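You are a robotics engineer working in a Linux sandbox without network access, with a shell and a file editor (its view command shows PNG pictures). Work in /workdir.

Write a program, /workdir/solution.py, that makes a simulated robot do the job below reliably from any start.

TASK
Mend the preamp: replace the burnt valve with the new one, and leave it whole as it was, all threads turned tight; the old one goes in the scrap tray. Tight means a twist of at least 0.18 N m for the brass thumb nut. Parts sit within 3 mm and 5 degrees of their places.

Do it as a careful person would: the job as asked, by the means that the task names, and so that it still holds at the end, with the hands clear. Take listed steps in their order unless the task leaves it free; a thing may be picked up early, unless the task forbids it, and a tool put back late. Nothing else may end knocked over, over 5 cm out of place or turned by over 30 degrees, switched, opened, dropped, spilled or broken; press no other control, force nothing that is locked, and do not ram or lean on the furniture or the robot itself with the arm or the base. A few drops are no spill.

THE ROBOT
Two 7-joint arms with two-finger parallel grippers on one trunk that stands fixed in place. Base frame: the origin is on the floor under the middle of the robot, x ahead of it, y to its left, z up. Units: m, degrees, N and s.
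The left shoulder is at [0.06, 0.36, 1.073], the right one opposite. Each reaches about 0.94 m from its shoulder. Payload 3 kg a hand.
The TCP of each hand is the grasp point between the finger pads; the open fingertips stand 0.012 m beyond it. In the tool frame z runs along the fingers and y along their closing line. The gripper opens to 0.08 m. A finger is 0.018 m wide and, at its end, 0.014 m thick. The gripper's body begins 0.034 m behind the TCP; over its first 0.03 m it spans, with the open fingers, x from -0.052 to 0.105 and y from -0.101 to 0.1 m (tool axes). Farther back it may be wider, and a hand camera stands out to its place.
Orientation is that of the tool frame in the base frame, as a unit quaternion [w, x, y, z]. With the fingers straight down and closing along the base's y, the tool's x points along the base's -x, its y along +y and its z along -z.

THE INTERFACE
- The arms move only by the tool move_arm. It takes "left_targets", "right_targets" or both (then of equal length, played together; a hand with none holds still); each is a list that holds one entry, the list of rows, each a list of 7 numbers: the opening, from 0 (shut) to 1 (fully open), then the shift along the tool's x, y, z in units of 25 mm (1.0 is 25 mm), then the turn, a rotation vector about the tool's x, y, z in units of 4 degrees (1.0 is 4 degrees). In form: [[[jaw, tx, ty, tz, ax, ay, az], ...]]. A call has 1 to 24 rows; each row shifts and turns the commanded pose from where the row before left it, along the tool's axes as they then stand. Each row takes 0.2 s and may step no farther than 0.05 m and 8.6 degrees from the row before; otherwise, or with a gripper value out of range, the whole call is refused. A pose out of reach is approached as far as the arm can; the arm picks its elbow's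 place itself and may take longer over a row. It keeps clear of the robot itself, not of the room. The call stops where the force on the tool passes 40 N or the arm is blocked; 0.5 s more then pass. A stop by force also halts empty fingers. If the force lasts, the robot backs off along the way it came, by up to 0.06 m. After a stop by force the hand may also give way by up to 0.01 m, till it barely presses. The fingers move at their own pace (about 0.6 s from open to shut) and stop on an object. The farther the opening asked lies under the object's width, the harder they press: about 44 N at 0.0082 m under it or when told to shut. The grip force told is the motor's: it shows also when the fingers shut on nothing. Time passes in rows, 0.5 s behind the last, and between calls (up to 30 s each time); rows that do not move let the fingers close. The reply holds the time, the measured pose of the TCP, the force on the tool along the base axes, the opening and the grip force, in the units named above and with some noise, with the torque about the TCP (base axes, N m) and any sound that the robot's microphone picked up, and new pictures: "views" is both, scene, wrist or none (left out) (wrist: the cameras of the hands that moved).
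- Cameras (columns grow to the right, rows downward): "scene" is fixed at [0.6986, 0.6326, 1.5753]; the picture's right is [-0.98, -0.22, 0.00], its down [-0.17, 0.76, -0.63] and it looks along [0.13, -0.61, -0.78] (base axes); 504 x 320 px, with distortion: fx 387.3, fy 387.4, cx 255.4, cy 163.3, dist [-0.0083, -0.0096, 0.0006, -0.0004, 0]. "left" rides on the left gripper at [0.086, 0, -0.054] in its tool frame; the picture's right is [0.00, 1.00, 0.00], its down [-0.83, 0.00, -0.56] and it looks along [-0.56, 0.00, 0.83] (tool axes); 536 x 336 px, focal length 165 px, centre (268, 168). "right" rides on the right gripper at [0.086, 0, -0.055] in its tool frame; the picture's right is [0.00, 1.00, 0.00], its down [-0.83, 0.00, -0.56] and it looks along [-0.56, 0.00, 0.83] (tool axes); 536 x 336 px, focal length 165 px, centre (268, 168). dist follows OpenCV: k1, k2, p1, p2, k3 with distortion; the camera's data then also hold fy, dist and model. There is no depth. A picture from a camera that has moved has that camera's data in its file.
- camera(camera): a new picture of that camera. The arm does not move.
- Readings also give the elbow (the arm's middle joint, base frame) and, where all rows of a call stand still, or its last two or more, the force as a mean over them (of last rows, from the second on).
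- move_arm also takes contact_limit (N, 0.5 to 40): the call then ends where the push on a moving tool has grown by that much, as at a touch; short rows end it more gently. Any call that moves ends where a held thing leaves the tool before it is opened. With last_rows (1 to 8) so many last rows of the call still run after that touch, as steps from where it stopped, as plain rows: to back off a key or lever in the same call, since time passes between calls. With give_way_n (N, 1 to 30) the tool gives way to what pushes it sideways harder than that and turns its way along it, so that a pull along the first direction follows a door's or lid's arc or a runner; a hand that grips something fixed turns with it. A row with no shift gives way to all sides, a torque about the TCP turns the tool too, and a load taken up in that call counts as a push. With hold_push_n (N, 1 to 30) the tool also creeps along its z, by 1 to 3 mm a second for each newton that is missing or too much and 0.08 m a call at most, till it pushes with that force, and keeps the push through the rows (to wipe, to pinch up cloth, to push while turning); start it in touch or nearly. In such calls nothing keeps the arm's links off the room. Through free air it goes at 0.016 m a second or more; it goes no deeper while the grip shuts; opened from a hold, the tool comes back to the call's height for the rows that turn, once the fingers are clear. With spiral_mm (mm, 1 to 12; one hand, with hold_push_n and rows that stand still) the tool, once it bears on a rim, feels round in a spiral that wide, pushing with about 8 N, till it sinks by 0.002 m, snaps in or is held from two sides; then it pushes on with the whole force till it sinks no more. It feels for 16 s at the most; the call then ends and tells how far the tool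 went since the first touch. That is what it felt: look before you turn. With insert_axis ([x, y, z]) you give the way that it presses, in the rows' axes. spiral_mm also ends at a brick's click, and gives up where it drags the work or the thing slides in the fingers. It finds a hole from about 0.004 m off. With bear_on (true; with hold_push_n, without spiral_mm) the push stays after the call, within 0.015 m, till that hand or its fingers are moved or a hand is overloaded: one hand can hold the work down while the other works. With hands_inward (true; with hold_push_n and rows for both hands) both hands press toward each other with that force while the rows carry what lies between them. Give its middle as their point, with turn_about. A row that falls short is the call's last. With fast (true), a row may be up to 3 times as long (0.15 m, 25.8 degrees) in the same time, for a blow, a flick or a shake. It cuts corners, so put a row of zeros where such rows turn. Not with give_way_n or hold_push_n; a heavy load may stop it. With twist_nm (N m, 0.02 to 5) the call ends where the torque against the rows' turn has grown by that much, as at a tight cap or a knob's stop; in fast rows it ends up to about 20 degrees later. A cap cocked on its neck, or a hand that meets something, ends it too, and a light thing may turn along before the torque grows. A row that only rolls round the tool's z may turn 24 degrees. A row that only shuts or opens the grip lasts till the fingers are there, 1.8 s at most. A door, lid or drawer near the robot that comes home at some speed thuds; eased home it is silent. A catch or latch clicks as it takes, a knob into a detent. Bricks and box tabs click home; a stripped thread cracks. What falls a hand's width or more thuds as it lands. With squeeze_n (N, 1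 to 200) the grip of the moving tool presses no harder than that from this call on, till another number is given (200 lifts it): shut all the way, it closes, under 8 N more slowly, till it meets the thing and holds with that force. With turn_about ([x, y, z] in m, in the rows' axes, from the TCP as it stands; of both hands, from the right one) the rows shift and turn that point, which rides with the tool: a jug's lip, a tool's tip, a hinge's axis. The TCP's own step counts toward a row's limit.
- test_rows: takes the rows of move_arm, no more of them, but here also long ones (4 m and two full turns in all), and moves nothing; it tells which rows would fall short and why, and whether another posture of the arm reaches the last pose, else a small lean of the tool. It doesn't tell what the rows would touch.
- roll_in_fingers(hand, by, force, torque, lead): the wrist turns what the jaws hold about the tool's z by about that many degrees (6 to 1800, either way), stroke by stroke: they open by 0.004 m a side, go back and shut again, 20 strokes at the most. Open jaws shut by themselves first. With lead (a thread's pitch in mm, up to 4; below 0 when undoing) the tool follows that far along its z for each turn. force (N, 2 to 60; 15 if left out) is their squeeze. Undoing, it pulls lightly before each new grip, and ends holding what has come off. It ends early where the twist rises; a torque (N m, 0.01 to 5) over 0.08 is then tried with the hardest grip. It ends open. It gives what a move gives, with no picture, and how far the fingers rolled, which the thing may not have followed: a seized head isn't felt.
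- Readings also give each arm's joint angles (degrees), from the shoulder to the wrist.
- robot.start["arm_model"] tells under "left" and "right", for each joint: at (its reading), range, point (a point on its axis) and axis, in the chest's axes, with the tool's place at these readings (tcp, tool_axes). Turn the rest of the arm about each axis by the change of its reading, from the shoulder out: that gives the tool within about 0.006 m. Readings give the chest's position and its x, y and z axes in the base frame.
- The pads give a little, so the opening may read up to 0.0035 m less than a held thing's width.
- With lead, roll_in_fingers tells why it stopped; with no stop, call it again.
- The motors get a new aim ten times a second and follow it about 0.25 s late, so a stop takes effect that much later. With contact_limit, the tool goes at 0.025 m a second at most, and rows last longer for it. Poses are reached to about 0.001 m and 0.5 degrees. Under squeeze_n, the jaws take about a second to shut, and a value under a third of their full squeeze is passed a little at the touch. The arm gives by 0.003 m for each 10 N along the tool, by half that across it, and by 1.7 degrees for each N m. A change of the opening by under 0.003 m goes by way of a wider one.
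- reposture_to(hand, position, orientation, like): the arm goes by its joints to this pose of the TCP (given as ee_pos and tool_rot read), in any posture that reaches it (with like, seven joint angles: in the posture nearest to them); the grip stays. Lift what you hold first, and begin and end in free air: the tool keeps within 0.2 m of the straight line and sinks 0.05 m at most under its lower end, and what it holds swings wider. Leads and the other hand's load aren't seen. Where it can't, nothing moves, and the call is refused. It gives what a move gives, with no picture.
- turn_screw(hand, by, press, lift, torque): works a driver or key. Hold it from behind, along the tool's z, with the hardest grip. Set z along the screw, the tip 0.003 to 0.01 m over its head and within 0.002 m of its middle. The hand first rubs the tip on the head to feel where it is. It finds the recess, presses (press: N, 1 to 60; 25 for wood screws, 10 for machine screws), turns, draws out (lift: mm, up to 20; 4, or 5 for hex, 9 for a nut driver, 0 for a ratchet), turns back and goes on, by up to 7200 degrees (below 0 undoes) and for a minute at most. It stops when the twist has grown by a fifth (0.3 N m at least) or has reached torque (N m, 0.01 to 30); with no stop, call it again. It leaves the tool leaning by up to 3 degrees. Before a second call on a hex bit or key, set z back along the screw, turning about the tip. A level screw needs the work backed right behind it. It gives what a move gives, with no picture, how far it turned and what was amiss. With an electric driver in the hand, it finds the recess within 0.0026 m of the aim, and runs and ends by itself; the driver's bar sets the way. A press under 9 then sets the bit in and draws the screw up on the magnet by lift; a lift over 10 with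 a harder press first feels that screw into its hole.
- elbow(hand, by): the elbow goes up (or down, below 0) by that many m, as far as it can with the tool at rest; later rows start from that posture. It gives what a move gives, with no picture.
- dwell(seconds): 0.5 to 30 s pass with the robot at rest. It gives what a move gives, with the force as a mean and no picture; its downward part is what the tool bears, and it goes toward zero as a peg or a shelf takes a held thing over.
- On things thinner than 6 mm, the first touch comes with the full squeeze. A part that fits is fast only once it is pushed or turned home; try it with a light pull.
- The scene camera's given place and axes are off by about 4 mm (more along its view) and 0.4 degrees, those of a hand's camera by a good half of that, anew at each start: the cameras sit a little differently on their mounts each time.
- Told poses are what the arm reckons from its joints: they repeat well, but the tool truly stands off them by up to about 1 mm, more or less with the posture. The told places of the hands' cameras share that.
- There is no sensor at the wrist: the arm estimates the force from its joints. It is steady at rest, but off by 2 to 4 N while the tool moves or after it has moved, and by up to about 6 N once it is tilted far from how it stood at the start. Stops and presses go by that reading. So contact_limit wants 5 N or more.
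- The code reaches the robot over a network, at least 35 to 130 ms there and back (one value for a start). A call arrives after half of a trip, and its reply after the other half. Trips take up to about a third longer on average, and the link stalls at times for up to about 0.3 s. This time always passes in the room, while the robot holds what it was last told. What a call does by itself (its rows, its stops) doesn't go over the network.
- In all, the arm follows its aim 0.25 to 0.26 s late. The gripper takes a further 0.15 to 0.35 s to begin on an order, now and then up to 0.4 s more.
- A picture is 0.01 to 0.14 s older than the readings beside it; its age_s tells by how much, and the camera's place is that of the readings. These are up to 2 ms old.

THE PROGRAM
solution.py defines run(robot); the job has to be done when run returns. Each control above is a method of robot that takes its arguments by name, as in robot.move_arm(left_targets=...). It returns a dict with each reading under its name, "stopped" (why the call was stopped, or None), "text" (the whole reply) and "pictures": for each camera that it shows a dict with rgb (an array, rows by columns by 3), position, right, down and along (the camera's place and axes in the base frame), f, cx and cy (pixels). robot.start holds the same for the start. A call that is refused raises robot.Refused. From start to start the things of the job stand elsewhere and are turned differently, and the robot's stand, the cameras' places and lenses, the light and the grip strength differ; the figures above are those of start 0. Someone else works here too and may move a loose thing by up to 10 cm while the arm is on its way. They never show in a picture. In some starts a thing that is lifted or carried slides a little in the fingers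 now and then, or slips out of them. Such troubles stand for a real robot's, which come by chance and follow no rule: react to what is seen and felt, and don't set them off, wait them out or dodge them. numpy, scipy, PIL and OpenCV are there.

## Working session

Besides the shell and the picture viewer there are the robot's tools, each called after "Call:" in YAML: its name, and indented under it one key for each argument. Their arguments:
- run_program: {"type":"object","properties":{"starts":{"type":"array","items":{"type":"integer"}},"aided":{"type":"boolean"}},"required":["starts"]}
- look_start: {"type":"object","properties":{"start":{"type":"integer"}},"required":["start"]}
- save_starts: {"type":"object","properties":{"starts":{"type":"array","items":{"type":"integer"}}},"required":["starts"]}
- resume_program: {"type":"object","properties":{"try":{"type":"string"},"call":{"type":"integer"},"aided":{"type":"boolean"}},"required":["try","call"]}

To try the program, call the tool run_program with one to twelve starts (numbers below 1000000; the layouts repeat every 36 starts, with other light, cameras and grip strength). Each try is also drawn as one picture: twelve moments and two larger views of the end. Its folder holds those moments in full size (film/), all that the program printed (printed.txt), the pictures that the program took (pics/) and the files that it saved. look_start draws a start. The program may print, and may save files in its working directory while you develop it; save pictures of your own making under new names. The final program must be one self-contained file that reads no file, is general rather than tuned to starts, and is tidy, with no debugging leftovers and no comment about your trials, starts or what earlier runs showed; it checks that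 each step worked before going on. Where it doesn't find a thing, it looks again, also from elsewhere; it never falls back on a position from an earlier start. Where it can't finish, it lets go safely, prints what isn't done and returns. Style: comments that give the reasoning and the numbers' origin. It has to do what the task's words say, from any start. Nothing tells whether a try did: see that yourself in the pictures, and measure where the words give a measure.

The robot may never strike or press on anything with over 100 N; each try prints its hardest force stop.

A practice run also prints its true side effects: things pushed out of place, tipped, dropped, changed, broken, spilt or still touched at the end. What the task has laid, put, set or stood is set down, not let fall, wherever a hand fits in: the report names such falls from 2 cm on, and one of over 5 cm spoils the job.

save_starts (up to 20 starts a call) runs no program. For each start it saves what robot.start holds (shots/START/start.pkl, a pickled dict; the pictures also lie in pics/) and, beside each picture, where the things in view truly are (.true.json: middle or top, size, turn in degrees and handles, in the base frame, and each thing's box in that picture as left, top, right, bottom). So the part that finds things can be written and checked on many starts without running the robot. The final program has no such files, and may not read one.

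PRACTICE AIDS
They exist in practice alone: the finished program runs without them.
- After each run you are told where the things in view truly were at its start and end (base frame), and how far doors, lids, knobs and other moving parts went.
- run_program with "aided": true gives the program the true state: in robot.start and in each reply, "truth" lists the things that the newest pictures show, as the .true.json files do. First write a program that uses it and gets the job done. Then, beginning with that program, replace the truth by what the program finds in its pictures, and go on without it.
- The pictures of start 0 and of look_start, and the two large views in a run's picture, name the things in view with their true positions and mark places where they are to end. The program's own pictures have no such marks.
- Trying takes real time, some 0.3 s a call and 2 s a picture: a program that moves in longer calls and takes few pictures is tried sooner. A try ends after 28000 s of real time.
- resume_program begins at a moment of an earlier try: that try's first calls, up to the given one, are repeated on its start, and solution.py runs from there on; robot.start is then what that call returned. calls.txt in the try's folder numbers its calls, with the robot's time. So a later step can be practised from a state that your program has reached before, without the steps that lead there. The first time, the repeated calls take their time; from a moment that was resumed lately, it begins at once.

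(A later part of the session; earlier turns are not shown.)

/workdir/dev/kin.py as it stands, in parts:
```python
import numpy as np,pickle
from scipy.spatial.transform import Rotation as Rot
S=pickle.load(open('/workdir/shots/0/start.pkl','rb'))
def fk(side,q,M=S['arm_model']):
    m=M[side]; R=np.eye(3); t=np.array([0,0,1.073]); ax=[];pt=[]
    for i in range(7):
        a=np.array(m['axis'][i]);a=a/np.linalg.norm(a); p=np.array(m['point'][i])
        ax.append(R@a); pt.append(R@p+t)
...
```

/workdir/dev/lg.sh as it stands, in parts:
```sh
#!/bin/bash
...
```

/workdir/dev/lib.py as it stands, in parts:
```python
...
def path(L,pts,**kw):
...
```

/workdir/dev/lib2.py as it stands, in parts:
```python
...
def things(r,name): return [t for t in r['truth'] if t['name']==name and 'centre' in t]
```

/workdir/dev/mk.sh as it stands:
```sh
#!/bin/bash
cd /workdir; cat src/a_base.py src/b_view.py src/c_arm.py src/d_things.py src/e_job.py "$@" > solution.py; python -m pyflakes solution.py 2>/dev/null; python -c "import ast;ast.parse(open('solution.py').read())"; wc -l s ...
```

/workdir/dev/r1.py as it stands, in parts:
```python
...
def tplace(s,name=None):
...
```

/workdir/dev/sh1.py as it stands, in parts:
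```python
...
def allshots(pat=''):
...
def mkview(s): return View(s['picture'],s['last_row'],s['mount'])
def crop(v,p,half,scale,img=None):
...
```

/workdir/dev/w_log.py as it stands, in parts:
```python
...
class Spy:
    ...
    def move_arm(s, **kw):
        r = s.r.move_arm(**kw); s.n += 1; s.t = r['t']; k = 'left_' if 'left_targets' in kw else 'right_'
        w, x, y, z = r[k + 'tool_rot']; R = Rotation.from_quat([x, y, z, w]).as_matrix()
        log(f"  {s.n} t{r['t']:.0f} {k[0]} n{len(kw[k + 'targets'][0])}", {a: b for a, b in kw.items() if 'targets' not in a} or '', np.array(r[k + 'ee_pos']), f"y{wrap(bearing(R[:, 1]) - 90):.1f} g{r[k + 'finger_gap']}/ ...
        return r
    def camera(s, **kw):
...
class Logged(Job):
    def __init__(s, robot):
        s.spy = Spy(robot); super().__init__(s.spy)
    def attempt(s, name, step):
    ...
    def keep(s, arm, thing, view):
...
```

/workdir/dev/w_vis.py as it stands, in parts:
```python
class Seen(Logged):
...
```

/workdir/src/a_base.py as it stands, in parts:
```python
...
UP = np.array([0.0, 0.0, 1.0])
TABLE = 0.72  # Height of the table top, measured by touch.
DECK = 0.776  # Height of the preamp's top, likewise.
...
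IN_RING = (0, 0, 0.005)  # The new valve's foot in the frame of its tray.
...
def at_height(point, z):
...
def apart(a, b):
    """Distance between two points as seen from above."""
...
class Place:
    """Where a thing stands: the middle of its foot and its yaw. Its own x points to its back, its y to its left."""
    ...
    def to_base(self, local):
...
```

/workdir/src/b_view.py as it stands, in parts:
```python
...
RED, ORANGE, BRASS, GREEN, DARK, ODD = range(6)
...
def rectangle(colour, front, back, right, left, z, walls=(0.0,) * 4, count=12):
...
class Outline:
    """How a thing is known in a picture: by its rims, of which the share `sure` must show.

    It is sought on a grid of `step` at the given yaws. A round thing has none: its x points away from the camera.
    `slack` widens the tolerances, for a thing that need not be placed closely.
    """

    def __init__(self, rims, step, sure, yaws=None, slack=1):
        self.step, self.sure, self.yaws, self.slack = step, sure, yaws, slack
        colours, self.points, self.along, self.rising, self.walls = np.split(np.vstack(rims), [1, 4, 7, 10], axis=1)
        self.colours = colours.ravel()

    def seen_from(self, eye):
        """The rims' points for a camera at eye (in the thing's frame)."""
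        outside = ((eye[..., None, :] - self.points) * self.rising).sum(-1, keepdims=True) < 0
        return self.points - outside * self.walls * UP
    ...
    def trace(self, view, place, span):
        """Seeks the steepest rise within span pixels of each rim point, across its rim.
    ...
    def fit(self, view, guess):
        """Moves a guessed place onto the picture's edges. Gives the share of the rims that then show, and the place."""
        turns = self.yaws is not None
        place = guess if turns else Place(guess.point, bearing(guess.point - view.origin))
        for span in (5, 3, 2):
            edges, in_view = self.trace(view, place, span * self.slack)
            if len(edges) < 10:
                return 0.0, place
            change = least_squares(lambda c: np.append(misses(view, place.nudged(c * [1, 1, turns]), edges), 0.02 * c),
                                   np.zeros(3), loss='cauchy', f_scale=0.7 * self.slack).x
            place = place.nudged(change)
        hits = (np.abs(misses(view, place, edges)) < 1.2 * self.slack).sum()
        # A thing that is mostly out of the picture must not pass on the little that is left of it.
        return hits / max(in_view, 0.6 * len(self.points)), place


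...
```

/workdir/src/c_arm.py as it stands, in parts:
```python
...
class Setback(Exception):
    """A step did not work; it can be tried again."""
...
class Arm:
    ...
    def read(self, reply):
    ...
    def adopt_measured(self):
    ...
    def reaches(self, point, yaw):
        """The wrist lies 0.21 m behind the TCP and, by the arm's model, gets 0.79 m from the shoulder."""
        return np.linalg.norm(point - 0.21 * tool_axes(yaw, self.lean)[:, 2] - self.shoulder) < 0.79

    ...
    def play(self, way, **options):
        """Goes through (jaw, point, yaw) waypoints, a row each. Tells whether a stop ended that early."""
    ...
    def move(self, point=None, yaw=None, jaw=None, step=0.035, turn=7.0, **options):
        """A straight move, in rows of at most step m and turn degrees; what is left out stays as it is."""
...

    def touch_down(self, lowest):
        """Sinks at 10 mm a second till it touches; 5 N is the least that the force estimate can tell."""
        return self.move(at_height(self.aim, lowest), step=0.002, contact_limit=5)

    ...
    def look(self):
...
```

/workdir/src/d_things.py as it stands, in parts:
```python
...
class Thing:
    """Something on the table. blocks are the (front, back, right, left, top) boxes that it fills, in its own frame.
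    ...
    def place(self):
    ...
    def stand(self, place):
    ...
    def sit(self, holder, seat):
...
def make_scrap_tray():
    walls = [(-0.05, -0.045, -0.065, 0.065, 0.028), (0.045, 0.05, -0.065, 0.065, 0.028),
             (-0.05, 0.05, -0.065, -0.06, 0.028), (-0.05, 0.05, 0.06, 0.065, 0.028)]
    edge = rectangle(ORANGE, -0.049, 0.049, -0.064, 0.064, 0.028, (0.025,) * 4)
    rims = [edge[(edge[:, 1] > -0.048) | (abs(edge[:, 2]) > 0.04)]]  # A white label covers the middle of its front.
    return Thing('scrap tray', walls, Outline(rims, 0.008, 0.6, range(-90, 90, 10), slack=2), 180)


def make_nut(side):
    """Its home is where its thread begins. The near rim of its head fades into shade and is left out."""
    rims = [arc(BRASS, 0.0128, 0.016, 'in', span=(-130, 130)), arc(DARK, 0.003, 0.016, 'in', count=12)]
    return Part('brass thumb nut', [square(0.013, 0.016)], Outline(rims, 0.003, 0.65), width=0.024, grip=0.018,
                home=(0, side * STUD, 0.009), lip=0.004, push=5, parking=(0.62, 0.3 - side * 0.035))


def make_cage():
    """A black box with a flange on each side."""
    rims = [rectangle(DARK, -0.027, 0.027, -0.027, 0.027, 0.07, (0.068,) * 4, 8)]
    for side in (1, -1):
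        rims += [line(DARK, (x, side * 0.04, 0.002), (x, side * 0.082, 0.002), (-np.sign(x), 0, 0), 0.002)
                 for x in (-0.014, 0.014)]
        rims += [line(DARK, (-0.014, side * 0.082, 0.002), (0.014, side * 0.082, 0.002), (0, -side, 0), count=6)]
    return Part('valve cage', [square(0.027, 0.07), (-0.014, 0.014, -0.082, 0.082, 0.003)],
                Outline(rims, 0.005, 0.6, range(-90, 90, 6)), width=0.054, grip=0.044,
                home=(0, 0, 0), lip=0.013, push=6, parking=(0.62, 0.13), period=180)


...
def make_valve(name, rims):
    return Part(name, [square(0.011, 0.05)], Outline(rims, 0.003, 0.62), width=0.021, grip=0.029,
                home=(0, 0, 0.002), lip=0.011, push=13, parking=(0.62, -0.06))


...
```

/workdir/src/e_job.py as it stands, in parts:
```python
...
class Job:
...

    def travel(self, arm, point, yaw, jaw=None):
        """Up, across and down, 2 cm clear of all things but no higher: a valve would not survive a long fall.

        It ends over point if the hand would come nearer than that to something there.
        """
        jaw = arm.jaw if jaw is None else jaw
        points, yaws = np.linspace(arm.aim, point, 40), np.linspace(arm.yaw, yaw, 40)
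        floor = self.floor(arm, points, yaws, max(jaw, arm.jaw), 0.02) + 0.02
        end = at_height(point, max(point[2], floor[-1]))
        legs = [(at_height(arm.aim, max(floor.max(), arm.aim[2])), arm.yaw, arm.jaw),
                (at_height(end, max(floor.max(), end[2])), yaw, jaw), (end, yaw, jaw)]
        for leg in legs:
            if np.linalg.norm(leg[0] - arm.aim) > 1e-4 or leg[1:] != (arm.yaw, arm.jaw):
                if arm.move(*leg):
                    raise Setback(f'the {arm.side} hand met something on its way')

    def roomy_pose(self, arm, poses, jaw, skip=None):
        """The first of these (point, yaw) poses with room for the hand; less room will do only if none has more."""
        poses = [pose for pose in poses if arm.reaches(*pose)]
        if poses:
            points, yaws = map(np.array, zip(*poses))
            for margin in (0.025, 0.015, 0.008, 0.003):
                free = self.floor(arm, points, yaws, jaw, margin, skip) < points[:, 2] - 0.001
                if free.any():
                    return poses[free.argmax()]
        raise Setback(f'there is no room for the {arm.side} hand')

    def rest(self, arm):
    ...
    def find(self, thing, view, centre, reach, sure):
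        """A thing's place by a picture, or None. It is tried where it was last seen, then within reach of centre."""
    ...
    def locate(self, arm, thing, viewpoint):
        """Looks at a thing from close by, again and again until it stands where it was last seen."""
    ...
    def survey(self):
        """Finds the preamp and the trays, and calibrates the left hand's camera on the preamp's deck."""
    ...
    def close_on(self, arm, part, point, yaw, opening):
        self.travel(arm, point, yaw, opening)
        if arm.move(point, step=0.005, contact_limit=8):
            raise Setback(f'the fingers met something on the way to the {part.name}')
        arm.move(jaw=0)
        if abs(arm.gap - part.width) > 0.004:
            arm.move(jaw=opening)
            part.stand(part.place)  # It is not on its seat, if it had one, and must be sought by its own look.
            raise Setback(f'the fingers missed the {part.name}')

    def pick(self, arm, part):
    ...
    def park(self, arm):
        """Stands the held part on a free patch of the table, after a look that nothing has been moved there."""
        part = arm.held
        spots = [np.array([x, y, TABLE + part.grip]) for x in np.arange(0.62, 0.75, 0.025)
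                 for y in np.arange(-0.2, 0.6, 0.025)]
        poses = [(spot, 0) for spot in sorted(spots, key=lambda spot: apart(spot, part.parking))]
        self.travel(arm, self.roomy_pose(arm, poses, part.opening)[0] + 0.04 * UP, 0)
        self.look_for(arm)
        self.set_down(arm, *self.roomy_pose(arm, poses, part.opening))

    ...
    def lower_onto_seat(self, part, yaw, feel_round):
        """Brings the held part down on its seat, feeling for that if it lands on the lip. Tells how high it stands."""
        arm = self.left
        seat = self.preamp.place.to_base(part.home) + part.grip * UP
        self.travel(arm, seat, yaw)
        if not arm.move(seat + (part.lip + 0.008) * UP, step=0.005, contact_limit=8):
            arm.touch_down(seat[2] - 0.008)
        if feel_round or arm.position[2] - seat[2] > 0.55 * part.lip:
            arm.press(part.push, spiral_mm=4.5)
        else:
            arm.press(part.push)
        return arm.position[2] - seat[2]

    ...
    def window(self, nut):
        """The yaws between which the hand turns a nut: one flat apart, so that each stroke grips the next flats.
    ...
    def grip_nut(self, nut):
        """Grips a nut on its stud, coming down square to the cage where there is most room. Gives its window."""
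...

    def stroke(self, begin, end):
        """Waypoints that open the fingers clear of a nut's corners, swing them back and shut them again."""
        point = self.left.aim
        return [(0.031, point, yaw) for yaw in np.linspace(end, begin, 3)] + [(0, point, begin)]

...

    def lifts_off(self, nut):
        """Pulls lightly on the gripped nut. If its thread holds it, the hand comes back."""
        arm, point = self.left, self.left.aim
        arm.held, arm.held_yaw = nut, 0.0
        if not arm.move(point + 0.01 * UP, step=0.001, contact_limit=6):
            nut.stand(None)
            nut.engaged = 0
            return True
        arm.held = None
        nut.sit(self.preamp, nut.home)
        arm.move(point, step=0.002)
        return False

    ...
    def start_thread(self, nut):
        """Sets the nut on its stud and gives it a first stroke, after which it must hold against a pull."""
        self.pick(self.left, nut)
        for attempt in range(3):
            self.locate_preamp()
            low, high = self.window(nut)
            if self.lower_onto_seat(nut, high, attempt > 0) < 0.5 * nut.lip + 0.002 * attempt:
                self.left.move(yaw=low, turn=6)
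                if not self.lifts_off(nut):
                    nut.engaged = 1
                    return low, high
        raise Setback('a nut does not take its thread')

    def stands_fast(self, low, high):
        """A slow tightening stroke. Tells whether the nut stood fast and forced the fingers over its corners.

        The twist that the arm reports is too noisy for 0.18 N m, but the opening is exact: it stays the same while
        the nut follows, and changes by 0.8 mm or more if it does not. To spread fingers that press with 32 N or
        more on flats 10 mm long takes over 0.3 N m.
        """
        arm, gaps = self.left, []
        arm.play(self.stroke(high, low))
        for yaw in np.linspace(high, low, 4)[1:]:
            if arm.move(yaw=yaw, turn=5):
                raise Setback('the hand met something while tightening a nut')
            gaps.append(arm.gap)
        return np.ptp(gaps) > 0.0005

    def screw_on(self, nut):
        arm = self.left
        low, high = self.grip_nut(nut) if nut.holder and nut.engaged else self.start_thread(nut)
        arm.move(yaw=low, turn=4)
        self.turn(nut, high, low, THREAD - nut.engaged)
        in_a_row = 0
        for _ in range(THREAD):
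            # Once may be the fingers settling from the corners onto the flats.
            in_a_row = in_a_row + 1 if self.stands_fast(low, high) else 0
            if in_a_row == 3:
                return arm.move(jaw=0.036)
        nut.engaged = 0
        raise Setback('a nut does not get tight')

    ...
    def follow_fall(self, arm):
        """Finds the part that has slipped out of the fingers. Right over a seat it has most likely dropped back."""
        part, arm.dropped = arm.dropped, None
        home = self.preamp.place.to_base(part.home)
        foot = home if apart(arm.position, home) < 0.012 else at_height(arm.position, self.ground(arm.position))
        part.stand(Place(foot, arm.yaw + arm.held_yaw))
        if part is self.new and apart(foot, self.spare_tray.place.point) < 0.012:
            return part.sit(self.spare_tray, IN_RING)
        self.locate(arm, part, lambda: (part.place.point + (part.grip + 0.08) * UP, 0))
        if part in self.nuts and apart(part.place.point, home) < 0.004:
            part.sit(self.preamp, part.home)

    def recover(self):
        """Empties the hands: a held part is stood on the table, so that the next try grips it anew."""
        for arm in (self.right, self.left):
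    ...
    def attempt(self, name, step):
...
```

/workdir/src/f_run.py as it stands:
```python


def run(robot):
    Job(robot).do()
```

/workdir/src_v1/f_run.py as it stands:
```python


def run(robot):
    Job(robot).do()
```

View /workdir/m0.png

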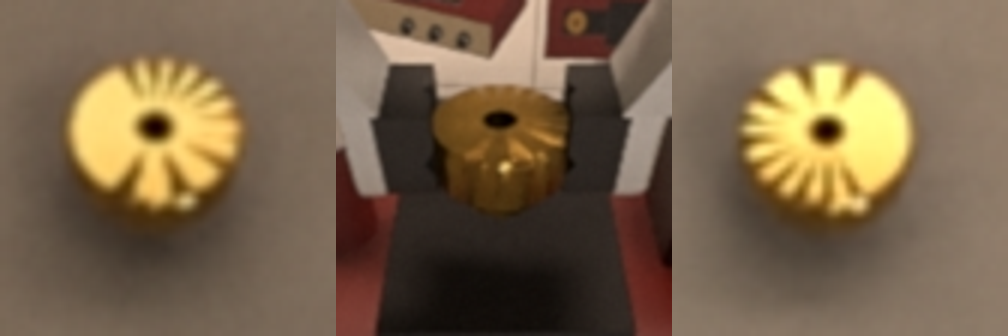

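```bash
cd /workdir; cp -r src src_v2; python - <<'E'
p='src/b_view.py'; s=open(p).read()
s=s.replace("""    `slack` widens the tolerances, for a thing that need not be placed closely.
    \"\"\"

    def __init__(self, rims, step, sure, yaws=None, slack=1):""","""    `slack` is how far its rims may be off, where that is more than a pixel.
    \"\"\"

    def __init__(self, rims, step, sure, yaws=None, slack=0.0):""")
s=s.replace("""        for span in (5, 3, 2):
            edges, in_view = self.trace(view, place, span * self.slack)""","""        pixels = max(1.0, self.slack * view.picture['f'] / np.linalg.norm(guess.point - view.origin))
        for span in (5, 3, 2):
            edges, in_view = self.trace(view, place, span * pixels)""")
s=s.replace("f_scale=0.7 * self.slack)","f_scale=0.7 * pixels)").replace("< 1.2 * self.slack).sum()","< 1.2 * pixels).sum()")
open(p,'w').write(s)

p='src/d_things.py'; s=open(p).read()
s=s.replace("""    edge = rectangle(ORANGE, -0.049, 0.049, -0.064, 0.064, 0.028, (0.025,) * 4)
    rims = [edge[(edge[:, 1] > -0.048)""","""    edge = rectangle(ORANGE, -0.05, 0.05, -0.065, 0.065, 0.028, (0.025,) * 4)
    rims = [edge[(edge[:, 1] > -0.049)""")
s=s.replace("    return Thing('scrap tray', walls, Outline(rims, 0.008, 0.6, range(-90, 90, 10), slack=2), 180)","    # The slack allows for the right hand's camera, which is not calibrated.\n    return Thing('scrap tray', walls, Outline(rims, 0.008, 0.7, range(-90, 90, 10), slack=0.003), 180)")
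s=s.replace("parking=(0.62, 0.3 - side * 0.035))","parking=(0.62, 0.15 + side * 0.15))").replace("parking=(0.62, 0.13), period=180","parking=(0.62, 0.15), period=180").replace("parking=(0.62, -0.06))","parking=(0.62, -0.09))")
open(p,'w').write(s)

p='src/c_arm.py'; s=open(p).read()
s=s.replace('''    def touch_down(self, lowest):''','''    def approach(self, point):
        """Goes slowly down to a point in free air and makes good what the aim had drifted. Tells whether it touched.

        A press leaves the robot's own aim a few mm from where the hand stood, and no reading tells by how much.
        """
        touched = self.move(point, step=0.005, contact_limit=8)
        if not touched and np.linalg.norm(self.position - point) > 0.0005:
            yaw = self.yaw
            self.adopt_measured()
            touched = self.move(point, yaw, contact_limit=8)
        return touched

    def touch_down(self, lowest):''')
open(p,'w').write(s)

p='src/e_job.py'; s=open(p).read()
a=s.index("    def travel("); b=s.index("    def roomy_pose(")
s=s[:a]+'''    def travel(self, arm, point, yaw, jaw=None):
        """Goes over to point, or as near down to it as keeps the hand 15 mm or more from all things.

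        An empty hand goes up, across and down. A load is carried just over whatever lies under it, so that it
        falls little if it slips: a valve would not survive 7 cm.
        """
        jaw = arm.jaw if jaw is None else jaw
        points, yaws = np.linspace(arm.aim, point, 40), np.linspace(arm.yaw, yaw, 40)
        floor = self.floor(arm, points, yaws, max(jaw, arm.jaw), 0.015) + 0.018
        levels = np.maximum(np.maximum(floor[:-1], floor[1:]), min(arm.aim[2], point[2]))
        if not arm.held:
            levels[:] = max(floor.max(), arm.aim[2], point[2])
        steps = [0, *(np.flatnonzero(np.diff(levels)) + 1), len(levels)]
        legs = [(at_height(points[k], levels[begin]), yaws[k], jaw if k else arm.jaw)
                for begin, end in zip(steps, steps[1:]) for k in (begin, end)]
        for leg in (*legs, (at_height(point, max(point[2], floor[-1])), yaw, jaw)):
            if np.linalg.norm(leg[0] - arm.aim) > 1e-4 or leg[1:] != (arm.yaw, arm.jaw):
                if arm.move(*leg, step=0.025):
                    raise Setback(f'the {arm.side} hand met something on its way')

'''+s[b:]
s=s.replace("        if arm.move(point, step=0.005, contact_limit=8):\n            raise Setback(f'the fingers met","        if arm.approach(point):\n            raise Setback(f'the fingers met")
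s=s.replace("        if not arm.move(seat + (part.lip + 0.008) * UP, step=0.005, contact_limit=8):","        if not arm.approach(seat + (part.lip + 0.008) * UP):")
s=s.replace("part.opening)[0] + 0.04 * UP, 0)","part.opening)[0] + 0.03 * UP, 0)")
a=s.index("    def stroke("); b=s.index("    def lifts_off(")
s=s[:a]+'''    def regrip(self, begin, end):
        """Waypoints that open the fingers clear of a nut's corners, swing them back and shut them again."""
        point = self.left.aim
        return [(0.031, point, yaw) for yaw in np.linspace(end, begin, 3)] + [(0, point, begin)]

    def turn(self, nut, begin, end, flats):
        """Turns a nut by strokes from one yaw to the other; the hand stands at the latter and ends there, shut."""
        arm = self.left
        for done in range(0, flats, 3):
            # The nut draws the shut hand onto its axis; aiming there keeps the hand from dragging the preamp.
            arm.move(at_height(arm.position, arm.aim[2]))
            # The last row only lets the wrist catch up before the fingers open.
            stroke = self.regrip(begin, end) + [(0, arm.aim, yaw) for yaw in ((begin + end) / 2, end, end)]
            strokes = min(3, flats - done)
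            if arm.play(stroke * strokes) or abs(arm.gap - nut.width) > 0.004:
                raise Setback('the fingers lost the nut')
            nut.engaged = max(nut.engaged + (strokes if begin > end else -strokes), 0)

'''+s[b:]
s=s.replace("arm.play(self.stroke(high, low))","arm.play(self.regrip(high, low))")
s=s.replace("""                    nut.engaged = 1
                    return low, high
""","""                    nut.engaged = 1
                    return self.left.move(jaw=0.036)
""")
s=s.replace("""        low, high = self.grip_nut(nut) if nut.holder and nut.engaged else self.start_thread(nut)
""","""        if not nut.engaged:
            self.start_thread(nut)
        low, high = self.grip_nut(nut)
""")
s=s.replace("""        part, arm.dropped = arm.dropped, None
        home =""","""        part = arm.dropped
        arm.move(jaw=part.opening)
        home =""")
s=s.replace("""            return part.sit(self.spare_tray, IN_RING)
        self.locate(arm, part, lambda: (part.place.point + (part.grip + 0.08) * UP, 0))
        if part in self.nuts and apart(part.place.point, home) < 0.004:
            part.sit(self.preamp, part.home)
""","""            part.sit(self.spare_tray, IN_RING)
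        else:
            self.locate(arm, part, lambda: (part.place.point + (part.grip + 0.08) * UP, 0))
        if part in self.nuts and apart(part.place.point, home) < 0.004:
            part.sit(self.preamp, part.home)
        arm.dropped = None
""")
open(p,'w').write(s)

p='dev/w_log.py'; s=open(p).read()
s=s.replace("""(r['stopped'] or '')[:110], r.get('heard') or '')""","""(r['stopped'] or '')[:110], r.get('heard') or '', 'd' + str(np.round((np.array(r[k + 'ee_pos']) - getattr(s.job, k[:-1]).aim) * 1000, 1)))""")
s=s.replace("s.spy = Spy(robot); super()","s.spy = Spy(robot); s.spy.job = s; super()")
open(p,'w').write(s)
E
cat > dev/x7.py <<'E'


def run(robot):
    # upside-down nut: does it take the thread?
    job = Seen(robot); a = job.left; job.right.lean = 15
    a.move(jaw=.05); a.move(jaw=.05); a.move(a.aim + .05 * UP)
    job.survey()
    l, r = job.nuts; l.stand(Place((.621, .276, TABLE))); r.stand(Place((.778, .01, DECK))); l.engaged = r.engaged = 0
    job.attempt('right', lambda: job.screw_on(r)); job.spy.camera(camera='scene')
    job.pick(a, l)
    for nut in (l, r):
        low, high = job.window(nut)
        for dz in (.03, .045):
            job.travel(a, job.preamp.place.to_base(nut.home) + (dz + nut.grip) * UP, high); v = a.look(); job.keep(a, job.preamp, v)
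            job.find(job.preamp, v, a.aim, .1, job.preamp.outline.sure)
    job.park(a); job.rest(a)
E
dev/mk.sh dev/w_log.py dev/w_vis.py dev/x7.py; cd dev; python r5.py '02[69]' 'scrap tray' | cut -c1-400
```

```text
1033 solution.py
scrap tray         target=True n=27 share pct0,10,50 [0.68 0.81 0.92] false top [(0.76, '43.14'), (0.76, '69.11'), (0.79, '40.11')] err50,100 [3.3 6.7] low [('43.2', 0.68), ('44.2', 0.68)]
scrap tray         target=False n=27 share pct0,10,50 [0.   0.68 0.9 ] false top [(0.57, '50.0'), (0.57, '50.1'), (0.81, '44.23')] err50,100 [4.3 6.7] low [('33.19', 0.0), ('43.0', 0.68), ('43.1', 0.68), ('44.0', 0.68), ('44.1', 0.68)]
  sec 0.7
```

Call:
resume_program:
  try: "029_start86"
  call: 95
  aided: true

```text
start 86: the program crashed; ended at 453 s after 28 calls; force stops 0; side effects: none; picture: runs/030_start86/film.png
truly, at the start (base frame, m): preamp middle [0.81, 0.103, 0.777], turned -70.0 degrees; valve cage middle [0.771, 0.11, 0.811], turned -70.0 degrees; new valve middle [0.799, 0.343, 0.75], turned -73.0 degrees; valve shield can middle [0.771, 0.11, 0.807], turned -70.0 degrees; brass thumb nut middle [0.749, 0.172, 0.787], turned -70.0 degrees; brass thumb nut middle [0.794, 0.048, 0.787], turned -70.0 degrees; scrap tray top [0.8, -0.132, 0.724], turned -82.0 degrees; preamp level knob middle [0.761, -0.003, 0.747], turned to 83.0 degrees (shut 0.0, open 300.0); preamp bass knob middle [0.746, 0.04, 0.747], turned to 65.0 degrees (shut 0.0, open 300.0); scrap tray middle [0.8, -0.132, 0.734], turned -82.0 degrees; preamp gain knob middle [0.73, 0.082, 0.747], turned to 47.0 degrees (shut 0.0, open 300.0); spare valve tray middle [0.799, 0.343, 0.729], turned -73.0 degrees
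truly, at the end (base frame, m): preamp middle [0.812, 0.102, 0.777], turned -70.0 degrees; valve cage middle [0.774, 0.111, 0.811], turned -70.0 degrees; new valve middle [0.799, 0.343, 0.75], turned -73.0 degrees; valve shield can middle [0.773, 0.11, 0.807], turned -70.0 degrees; brass thumb nut middle [0.579, 0.245, 0.728], turned 22.0 degrees; brass thumb nut middle [0.778, 0.01, 0.784], turned -34.0 degrees; scrap tray top [0.8, -0.132, 0.724], turned -82.0 degrees; spare valve tray middle [0.799, 0.343, 0.729], turned -73.0 degrees; preamp gain knob middle [0.732, 0.081, 0.747], turned to 47.0 degrees (shut 0.0, open 300.0); preamp bass knob middle [0.748, 0.039, 0.747], turned to 65.0 degrees (shut 0.0, open 300.0); preamp level knob middle [0.763, -0.003, 0.747], turned to 83.0 degrees (shut 0.0, open 300.0); scrap tray middle [0.8, -0.132, 0.734], turned -82.0 degrees
truly, parts that move: preamp level knob turns from 0 (shut) to 300 (open) degrees: 83 at the start, 83 to 83 on the way, 83 at the end; preamp bass knob turns from 0 (shut) to 300 (open) degrees: 65 at the start, 65 to 65 on the way, 65 at the end; preamp gain knob turns from 0 (shut) to 300 (open) degrees: 47 at the start, 47 to 47 on the way, 47 at the end
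Setback in "right": there is no room for the left hand.
Setback in "right": there is no room for the left hand.
Setback in "right": there is no room for the left hand.
Setback in "right": there is no room for the left hand.
Setback in "right": there is no room for the left hand.
Traceback (most recent call last):
  File "solution.py", line 1027, in run
    job.pick(a, l)
    ~~~~~~~~^^^^^^
  File "solution.py", line 696, in pick
    self.close_on(arm, part, point, yaw, part.opening)
    ~~~~~~~~~~~~~^^^^^^^^^^^^^^^^^^^^^^^^^^^^^^^^^^^^^
  File "solution.py", line 691, in close_on
    raise Setback(f'the fingers missed the {part.name}')
<run_path>.Setback: the fingers missed the brass thumb nut
```

```bash
cd /workdir/dev; cat > k4.py <<'E'
from kin import *
for j4 in (6,15,20,25,30,40):
    q=[0,40,0,j4,0,60,0]; P,R,J,pt=fk('left',q); print(j4,np.linalg.norm(P-.21*R[:,2]-[.06,.36,1.073]).round(3), np.linalg.norm(pt[5]-[.06,.36,1.073]).round(3))
E
python k4.py; cd ..; sed -i 's/gets 0.79 m from the shoulder/gets 0.82 m from the shoulder/; s/- self.shoulder) < 0.79/- self.shoulder) < 0.82/' src/c_arm.py; sed -i "s/    job.pick(a, l)/    job.attempt('pick', lambda: job.pick(a, l))/" dev/x7.py; dev/mk.sh dev/w_log.py dev/w_vis.py dev/x7.py
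```

```text
6 0.786 0.708
15 0.796 0.716
20 0.8 0.718
25 0.802 0.719
30 0.803 0.719
40 0.8 0.715
1033 solution.py
```

Call:
resume_program:
  try: "029_start86"
  call: 95
  aided: true

```text
start 86: the program ran to its end; ended at 900 s after 367 calls; force stops 0; side effects: none; picture: runs/031_start86/film.png
truly, at the start (base frame, m): preamp middle [0.81, 0.103, 0.777], turned -70.0 degrees; valve cage middle [0.771, 0.11, 0.811], turned -70.0 degrees; new valve middle [0.799, 0.343, 0.75], turned -73.0 degrees; valve shield can middle [0.771, 0.11, 0.807], turned -70.0 degrees; brass thumb nut middle [0.749, 0.172, 0.787], turned -70.0 degrees; brass thumb nut middle [0.794, 0.048, 0.787], turned -70.0 degrees; scrap tray top [0.8, -0.132, 0.724], turned -82.0 degrees; preamp level knob middle [0.761, -0.003, 0.747], turned to 83.0 degrees (shut 0.0, open 300.0); preamp bass knob middle [0.746, 0.04, 0.747], turned to 65.0 degrees (shut 0.0, open 300.0); scrap tray middle [0.8, -0.132, 0.734], turned -82.0 degrees; preamp gain knob middle [0.73, 0.082, 0.747], turned to 47.0 degrees (shut 0.0, open 300.0); spare valve tray middle [0.799, 0.343, 0.729], turned -73.0 degrees
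truly, at the end (base frame, m): preamp middle [0.812, 0.102, 0.777], turned -70.0 degrees; valve cage middle [0.774, 0.111, 0.811], turned -70.0 degrees; new valve middle [0.799, 0.343, 0.75], turned -73.0 degrees; valve shield can middle [0.774, 0.11, 0.807], turned -70.0 degrees; brass thumb nut middle [0.619, 0.3, 0.728], turned 22.0 degrees; brass thumb nut middle [0.832, 0.078, 0.786], turned -117.0 degrees; scrap tray top [0.8, -0.132, 0.724], turned -82.0 degrees; spare valve tray middle [0.799, 0.343, 0.729], turned -73.0 degrees; preamp gain knob middle [0.732, 0.081, 0.747], turned to 47.0 degrees (shut 0.0, open 300.0)
truly, parts that move: preamp level knob turns from 0 (shut) to 300 (open) degrees: 83 at the start, 83 to 83 on the way, 83 at the end; preamp bass knob turns from 0 (shut) to 300 (open) degrees: 65 at the start, 65 to 65 on the way, 65 at the end; preamp gain knob turns from 0 (shut) to 300 (open) degrees: 47 at the start, 47 to 47 on the way, 47 at the end
Setback in "right": the brass thumb nut slipped out of the fingers.
DROP brass thumb nut n 29 hand [0.7769 0.0069 0.8148] thumbnut[0.621,0.276,0.728]y24.0t0 thumbnut[0.774,0.013,0.784]y-30.0t180
Setback in "right": a nut does not take its thread.
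Setback in "right": the brass thumb nut slipped out of the fingers.
DROP brass thumb nut n 145 hand [0.7855 0.0793 0.8791] thumbnut[0.621,0.276,0.728]y24.0t0 thumbnut[0.832,0.078,0.787]y-117.0t49
MOVED brass thumb nut [0.7854 0.0794 0.776 ] -> [0.842  0.3208 0.72  ] n175 wanted=True true [0.832 0.078 0.72 ]
MOVED brass thumb nut [0.8408 0.3203 0.72  ] -> [0.8195 0.3891 0.72  ] n217 wanted=True true [0.621 0.276 0.72 ]
Setback in "right": the brass thumb nut was not found.
DROP brass thumb nut n 265 hand [ 0.6096 -0.2259  0.9104] thumbnut[0.621,0.276,0.728]y24.0t0 thumbnut[0.832,0.078,0.786]y-117.0t50
Setback in "right": the brass thumb nut was not found.
```

```bash
cd /workdir; dev/lg.sh 031_start86 20 100 'nut' | cut -c1-165
```

```text
20 t447 l n2 [.7778 .0092 .9398] y50.6 g.0501/0 F[1.2,.4,-.4] Tz.19  d[-.2 -.8 -.2]
21 t448 l n4 [.7783 .0099 .8635] y50.4 g.0501/0 F[1.1,.3,.7] Tz.29  d[ .3 -.1 -.5]
22 TRUE thumbnut[.621,.276,.728]y24.0t0 thumbnut[.778,.01,.784]y-34.0t180
22 SEE brass thumb nut (array([.7765,.0075,.776 ]),.0,np.float64(.64)) err[-1.5 -2.5] dy.0 cpu.0
23 t450 l n1 [.7767 .007 .863 ] y50.4 g.0501/0 F[.7,.7,.4] Tz.35  d[ .2 -.5 -1. ]
24 t450 l n2 [.7767 .0076 .8212] y50.4 g.0501/0 F[.8,.4,.6] Tz.48  d[ .2 .1 -.8]
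25 t452 l n6 {cl: 8} [.7769 .0071 .7935] y50.4 g.0501/0 F[.3,.5,-.7] Tz.08  d[ .4 -.4 -.5]
26 t453 l n1 {cl: 8} [.7769 .0072 .7934] y49.8 g.0501/0 F[.0,.5,-.2] Tz.16  d[ .4 -.3 -.6]
27 t455 l n1 [.7769 .0072 .7934] y49.8 g.0246/43 F[-.4,.5,.0] Tz.2  d[ .4 -.3 -.6]
28 t457 l n7 {cl: 30} [.7769 .0069 .8148] y49.8 g.0/14 F[1.1,1.4,-.7] Tz.22  d[ .4 -.6 .8]
29 TRUE thumbnut[.621,.276,.728]y24.0t0 thumbnut[.774,.013,.784]y-30.0t180
== recover
30 t458 l n1 [.7769 .0073 .8144] y49.9 g.0498/0 F[.6,.8,-.6] Tz.24  d[ .4 -.2 .4]
31 t459 l n3 [.7766 .0081 .8742] y49.9 g.0498/0 F[.7,1.1,.1] Tz.21  d[.1 .6 .2]
32 t462 l n8 [.7767 .0073 .8748] y-.6 g.0498/0 F[2.3,.5,.1] Tz.36  d[-.2 .  .8]
33 TRUE thumbnut[.774,.013,.784]y-30.0t180
33 SEE brass thumb nut None cpu.3
34 t463 l n2 [.7772 .0081 .9101] y-.3 g.0498/0 F[.3,.7,.5] Tz.15  d[.3 .8 .1]
35 t464 l n3 [.7298 .0264 .9093] y-.3 g.0498/0 F[1.0,.6,-.2] Tz.42  d[-.2 1.4 -.7]
36 TRUE thumbnut[.621,.276,.728]y24.0t0 thumbnut[.774,.013,.784]y-30.0t180
36 SEE brass thumb nut (array([.7699,.0135,.776 ]),.0,np.float64(.64)) err[-4.1 .5] dy.0 cpu.0
37 t466 l n2 [.7699 .014 .9101] y-.3 g.0498/0 F[.8,.9,-.1] Tz.52  d[-.  .5 .1]
38 t466 l n2 [.7695 .0143 .8742] y-.3 g.0498/0 F[1.0,-.4,.1] Tz.27  d[-.4 .8 .2]
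39 TRUE thumbnut[.774,.013,.784]y-30.0t180
39 SEE brass thumb nut (array([.7703,.0132,.776 ]),.0,np.float64(.64)) err[-3.7 .2] dy.0 cpu.3
40 t469 l n6 [.7702 .0132 .8736] y40.0 g.0498/0 F[.5,.7,.6] Tz.12  d[-.1 . -.4]
41 t469 l n1 [.7703 .0141 .8641] y39.8 g.0498/0 F[1.3,.7,.8] Tz.24  d[. .9 .1]
42 TRUE thumbnut[.621,.276,.728]y24.0t0 thumbnut[.774,.013,.784]y-30.0t180
42 SEE brass thumb nut (array([.7714,.0106,.776 ]),.0,np.float64(.67)) err[-2.6 -2.4] dy.0 cpu.2
43 t470 l n1 [.771 .0105 .8631] y39.7 g.0498/0 F[1.3,.5,.4] Tz.32  d[-.4 -.1 -.9]
44 t472 l n2 [.7714 .0109 .8304] y39.8 g.0498/0 F[-.7,.8,.8] Tz.16  d[. .3 .4]
45 t474 l n8 {cl: 8} [.7718 .0105 .7941] y39.8 g.0498/0 F[.1,1.0,.8] Tz.38  d[ .4 -.1 .1]
46 t475 l n1 [.7718 .0102 .7943] y39.8 g.0228/43 F[.2,.9,.5] Tz.41  d[ .4 -.4 .3]
47 t477 l n7 {cl: 30} [.7716 .0102 .8146] y39.7 g.0228/43 F[.3,1.3,-1.3] Tz.11  d[ .2 -.4 .6]
48 t478 l n1 [.7712 .0105 .8301] y39.7 g.0228/43 F[.5,.0,-1.3] Tz.14  d[-.2 -.1 .1]
49 t479 l n1 [.7716 .0304 .8299] y36.0 g.0228/43 F[.8,1.1,-.7] Tz.25  d[-.2 -.3 -.1]
50 t480 l n2 [.7716 .0306 .857 ] y36.0 g.0228/43 F[.3,.5,-.7] Tz.3  d[-.2 -.1 -. ]
51 t481 l n1 [.7716 .0426 .857 ] y33.6 g.0228/43 F[.3,.6,.5] Tz.27  d[-.4 -.7 -. ]
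52 t482 l n1 [.7722 .0437 .8764] y33.1 g.0228/43 F[1.0,-.8,-.7] Tz.17  d[ .2 .4 -.6]
53 t483 l n3 [.7733 .1082 .8766] y20.3 g.0228/44 F[1.0,.7,.5] Tz.15  d[-.1 -.4 -.4]
54 TRUE thumbnut[.621,.276,.728]y24.0t0 thumbnut[.777,.109,.867]y-48.0t180
54 SEE preamp (array([.7747,.1101,.776 ]),20.3,np.float64(.96)) err[.6 .6] dy.3 cpu.0
55 t486 l n12 [.7955 .0532 .8772] y102.7 g.0228/43 F[.3,1.9,-.4] Tz.34  d[-.2 .3 .2]
56 t487 l n2 [.7962 .0526 .8296] y103.1 g.0228/43 F[.2,.8,-.4] Tz.36  d[ .5 -.3 -.4]
57 t488 l n1 [.7968 .05  .8295] y107.7 g.0228/43 F[-.2,.6,-.3] Tz.13  d[-.2 .2 -.5]
58 t488 l n1 [.7965 .0496 .8195] y107.7 g.0228/43 F[.6,.8,-1.2] Tz.25  d[-.5 -.2 .5]
59 t489 l n1 [.7977 .0479 .8187] y110.0 g.0228/43 F[.6,.1,-.7] Tz.3  d[ .1 -.3 -.3]
60 t490 l n1 {cl: 8} [.7978 .048 .8157] y110.0 g.0228/43 F[.8,-.2,-.1] Tz.36  d[ .2 -.2 .7]
61 t491 l n1 {cl: 8} [.7977 .048 .8152] y110.0 g.0228/43 F[.8,-.4,-.5] Tz.36  d[ .1 -.2 .2]
62 t493 l n10 {cl: 5} [.7973 .0479 .8073] y110.0 g.0228/43 F[1.1,1.6,-.1] Tz.38 STOP7 touch
63 t498 l n2 {hp: 5,sp: 4.5} [.7967 .0453 .8004] y109.5 g.0228/43 F[.6,.1,1.1] Tz.29 STOP2 it sank and bears again,or is held from two sides
64 t500 l n6 [.796 .0446 .8003] y78.1 g.0228/43 F[-5.7,.7,1.7] Tz.23  d[-.7 -.7 -.1]
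65 t502 l n10 {cl: 6} [.7972 .045 .8102] y78.2 g.0228/43 F[.5,1.2,-1.5] Tz.32  d[ .5 -.3 -.2]
66 t503 l n1 [.7968 .0453 .829 ] y78.2 g.0228/43 F[1.9,.8,-.7] Tz.46  d[ .1 . -1. ]
67 t504 l n1 [.7966 .047 .8297] y77.1 g.0228/43 F[.4,.6,.3] Tz.17  d[ .5 . -.3]
68 t505 l n2 [.7967 .0462 .8571] y76.9 g.0228/43 F[.4,.6,-.5] Tz.22  d[ .6 -.8 .1]
69 t506 l n1 [.7948 .0521 .8561] y72.2 g.0228/43 F[.0,.2,-1.0] Tz.36  d[ .4 .2 -.9]
70 t506 l n1 [.7947 .0523 .8764] y72.3 g.0228/43 F[-.4,.4,-1.5] Tz.46  d[ .3 .4 -.6]
71 t509 l n8 [.775 .1099 .8767] y20.5 g.0228/43 F[.1,.7,-.6] Tz.28  d[ .3 -.2 -.3]
72 t509 l n1 [.7751 .1107 .8763] y20.2 g.0228/43 F[.2,1.4,.4] Tz.34  d[ .4 .6 -.7]
73 TRUE thumbnut[.621,.276,.728]y24.0t0 thumbnut[.779,.111,.866]y-48.0t180
73 SEE preamp (array([.7745,.11 ,.776 ]),20.3,np.float64(.96)) err[.3 .5] dy.3 cpu.0
74 t512 l n12 [.7947 .0568 .8756] y98.2 g.0228/43 F[.1,1.6,-1.8] Tz.31  d[ .2 .7 -1.4]
75 t513 l n1 [.7947 .0558 .8569] y98.1 g.0228/43 F[.9,1.8,.1] Tz.31  d[ .2 -.3 -.1]
76 t514 l n1 [.7955 .0552 .8563] y100.4 g.0228/43 F[1.5,1.5,.1] Tz.16  d[ .4 .7 -.7]
77 t515 l n2 [.7957 .0553 .8292] y100.9 g.0228/43 F[1.3,.9,-.8] Tz.44  d[ .6 .8 -.8]
78 t516 l n1 [.7974 .0503 .829 ] y107.4 g.0228/43 F[.3,.6,.0] Tz.39  d[ .6 .6 -1. ]
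79 t516 l n1 [.7973 .0492 .8189] y107.2 g.0228/44 F[1.1,.8,.7] Tz.28  d[ .5 -.5 -.1]
80 t517 l n1 [.7982 .0488 .8183] y109.8 g.0228/43 F[.8,.8,.7] Tz.34  d[ .8 .7 -.7]
81 t518 l n1 {cl: 8} [.7982 .048 .8144] y109.7 g.0228/43 F[1.3,1.0,.8] Tz.28  d[ .8 -.1 -.6]
82 t519 l n1 {cl: 8} [.7972 .0483 .8154] y110.4 g.0228/43 F[1.1,.9,-.3] Tz.14  d[-.2 .2 .4]
83 t521 l n10 {cl: 5} [.7969 .0481 .8074] y110.2 g.0228/43 F[.8,1.4,2.0] Tz.16 STOP6 touch
84 t538 l n2 {hp: 5,sp: 4.5} [.7971 .0512 .8073] y110.2 g.0228/43 F[-1.8,.6,5.7] Tz.08  d[-.3 3.1 -.1]
85 t539 l n1 [.797 .0509 .8277] y110.2 g.0228/43 F[-.1,.9,.8] Tz.29  d[-.1 -.3 -2.3]
86 t540 l n1 [.795 .056 .8283] y103.2 g.0228/43 F[.3,1.6,.4] Tz.43  d[-.4 .3 -1.7]
87 t541 l n2 [.7953 .0561 .8752] y103.3 g.0228/43 F[1.0,1.0,-.2] Tz.13  d[-.1 .4 -1.8]
88 t544 l n12 [.7749 .11  .8753] y20.7 g.0228/43 F[-.3,.6,.6] Tz.26  d[ .4 -. -1.7]
89 t544 l n1 [.7747 .11  .8749] y20.7 g.0228/43 F[-.8,1.0,.2] Tz.17  d[ .2 -. -2.1]
90 TRUE thumbnut[.621,.276,.728]y24.0t0 thumbnut[.778,.111,.865]y-47.0t180
90 glance scrap tray None cpu.1
90 SEE preamp (array([.7747,.11 ,.776 ]),20.2,np.float64(.97)) err[.5 .5] dy.2 cpu.0
91 t548 l n12 [.7945 .0563 .875 ] y98.4 g.0228/43 F[.5,.2,1.9] Tz.31  d[-.  .3 -2. ]
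92 t548 l n1 [.7943 .056 .8552] y98.8 g.0228/43 F[.8,2.0,-.7] Tz.3  d[-.2 -. -1.8]
93 t549 l n1 [.795 .0544 .8548] y100.7 g.0228/43 F[.2,.9,-.1] Tz.17  d[-.1 -. -2.2]
94 t550 l n2 [.7951 .0545 .8282] y100.7 g.0228/43 F[-1.2,.8,-1.0] Tz.42  d[-.  .1 -1.8]
95 t551 l n1 [.7974 .0504 .8283] y107.8 g.0228/43 F[.7,1.1,-.4] Tz.41  d[ .5 .7 -1.7]
96 t552 l n1 [.7966 .0494 .8175] y107.7 g.0228/43 F[.4,.7,.2] Tz.3  d[-.3 -.3 -1.5]
97 t552 l n1 [.7975 .048 .8178] y110.0 g.0228/43 F[.6,1.1,-.4] Tz.11  d[-. -.1 -1.2]
98 t553 l n1 {cl: 8} [.7973 .0482 .8127] y110.1 g.0228/43 F[-.8,1.0,.0] Tz.14  d[-.2 .1 -2.3]
99 t554 l n1 {cl: 8} [.7972 .0478 .8159] y110.0 g.0228/44 F[-.8,.8,.4] Tz.25  d[-.3 -.3 .9]
100 t556 l n10 {cl: 5} [.7977 .0486 .8074] y110.0 g.0228/43 F[-.2,.1,.8] Tz.39 STOP7 touch
```

```bash
cd /workdir; dev/lg.sh 031_start86 101 146 'nut' | grep -v " n[12] \[" | cut -c1-165; grep "SEE preamp" runs/031_start86/log.txt | tail -5
```

```text
101 t573 l n2 {hp: 5,sp: 4.5} [.7979 .0522 .8074] y110.1 g.0228/42 F[-.7,2.5,6.3] Tz.25  d[ .4 4.1 -. ]
102 t575 l n6 [.7978 .0512 .8073] y78.1 g.0228/43 F[3.1,1.1,3.8] Tz.4  d[-.1 -1. -.1]
103 t578 l n10 {cl: 6} [.7973 .0517 .8159] y78.0 g.0228/43 F[1.8,.6,-1.3] Tz.34  d[-.6 -.5 -1.5]
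== recover
111 t585 l n3 [.7064 .0258 .8175] y38.0 g.0228/43 F[.0,.4,-.4] Tz.16  d[-.3 .4 -1.5]
112 t586 l n3 [.7064 .0245 .7659] y38.1 g.0228/43 F[.3,-.3,.3] Tz.22  d[-.3 -.9 -2.1]
113 t588 l n6 [.6202 .0002 .7656] y.0 g.0228/42 F[.7,.5,-1.0] Tz.23  d[ .2 .2 -2.4]
114 TRUE thumbnut[.624,.0,.755]y-68.0t180
117 t592 l n16 {cl: 5} [.6196 .   .7382] y-.0 g.0228/43 F[1.0,.6,.7] Tz.35 STOP12 touch
119 t595 l n3 [.6198 .0002 .8081] y-.0 g.0498/0 F[-.1,.1,-1.4] Tz.29  d[-.2 .2 .1]
121 TRUE thumbnut[.624,-.001,.728]y-68.0t180
121 SEE brass thumb nut None cpu.1
122 t597 l n5 [ .6192 -.0002 .9099] y-.0 g.0498/0 F[.0,.6,-1.0] Tz.13  d[-.4 -.2 -.1]
124 TRUE thumbnut[.621,.276,.728]y24.0t0 thumbnut[.624,-.001,.728]y-68.0t180
124 glance preamp None cpu.1
124 glance scrap tray None cpu.1
124 SEE brass thumb nut (array([.6214,.0004,.72 ]),.0,np.float64(.78)) err[-2.6 1.4] dy.0 cpu.0
126 t601 l n5 [.6215 .0007 .8076] y.0 g.0498/0 F[.1,.8,.3] Tz.32  d[ .1 .3 -.4]
127 TRUE thumbnut[.624,-.001,.728]y-68.0t180
127 SEE brass thumb nut (array([ .6201,-.0003, .72 ]),.0,np.float64(.67)) err[-3.9 .7] dy.0 cpu.2
130 t605 l n6 {cl: 8} [ .6196 -.001  .7378] y-.0 g.0498/0 F[.7,.5,.9] Tz.45  d[-.5 -.7 -.2]
131 t606 l n1 {cl: 8} [.6198 .0001 .7375] y-.0 g.0498/0 F[.1,.8,.4] Tz.35  d[-.3 .4 -.5]
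133 t609 l n7 {cl: 30} [.6198 .0001 .7585] y-.0 g.0231/43 F[.5,.1,-.3] Tz.22  d[-.3 .4 .5]
134 t610 l n3 [.6757 .0395 .7585] y7.3 g.0231/43 F[-.6,-1.2,-.5] Tz.4  d[.1 .2 .5]
137 t613 l n3 [.6916 .0504 .8196] y9.3 g.0231/43 F[.2,.0,-1.3] Tz.29  d[ .2 -.2 .6]
142 t619 l n3 [.7746 .1098 .8785] y20.0 g.0231/43 F[-.8,-.5,.2] Tz.23  d[-.1 -.2 1.5]
143 TRUE thumbnut[.621,.276,.728]y24.0t0 thumbnut[.778,.11,.869]y-48.0t180
143 SEE preamp (array([.7746,.1099,.776 ]),20.2,np.float64(.96)) err[.4 .3] dy.2 cpu.0
144 t621 l n12 [.7855 .0793 .8791] y63.1 g.0/22 F[1.4,1.8,-.2] Tz.35 STOP8 the held thing left the tool
145 TRUE thumbnut[.621,.276,.728]y24.0t0 thumbnut[.832,.078,.787]y-117.0t49
== recover
  143 SEE preamp (array([0.7746, 0.1099, 0.776 ]), 20.2, np.float64(0.96)) err[0.4 0.3] dy0.2 cpu0.0
  337 SEE preamp None  cpu0.3
  339 SEE preamp None  cpu0.4
  346 SEE preamp (array([0.7735, 0.112 , 0.776 ]), 20.2, np.float64(0.61)) err[-0.7  2.4] dy0.2 cpu0.0
  348 SEE preamp (array([0.7735, 0.1116, 0.776 ]), 20.1, np.float64(0.6)) err[-0.6  2.1] dy0.1 cpu0.0
```

```bash
cd /workdir/dev; cat > r8.py <<'E'
import sys; sys.path.insert(0,'/workdir/dev')
from r5 import *
ims=[]; big=[]
for s in allshots('031'):
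    v=mkview(s)
    if s['n'] in (22,127): p=tplace(s); ims.append(crop(v,p.point+.008*UP,26,5))
    if s['n']==143: ims.append(crop(v,s['tcp']-.008*UP,43,3))
    if s['n'] in (337,346) and len(big)<2 and not (big and s['n']==337): big.append(v.picture['rgb'][::-1,::-1])
    if s['n']==175: ims.append(crop(v,np.array([.832,.078,.787]),26,5))
top=np.hstack([i[:258,:258] for i in ims[:4]]); bot=np.hstack(big)[:,:top.shape[1]]
Image.fromarray(np.vstack([top[:,:bot.shape[1]],bot])).save('/workdir/m0.png'); print(len(ims),len(big))
E
python r8.py
```

```text
4 2
```

View /workdir/m0.png

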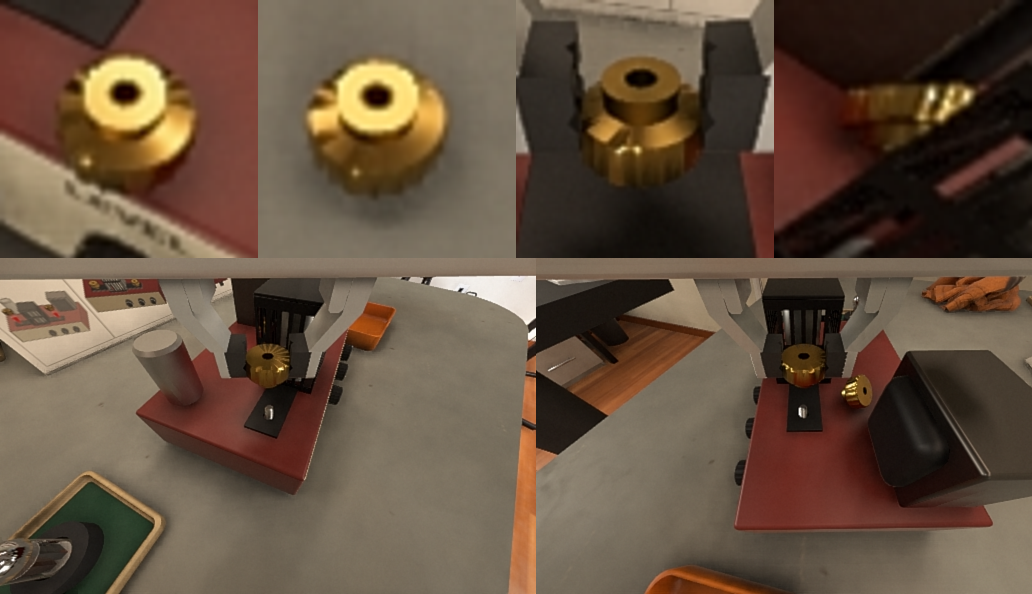

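```bash
cd /workdir; sed -i 's/gets 0.82 m from the shoulder/gets 0.8 m from the shoulder/; s/- self.shoulder) < 0.82/- self.shoulder) < 0.803/' src/c_arm.py; dev/mk.sh src/f_run.py
```

```text
956 solution.py
```

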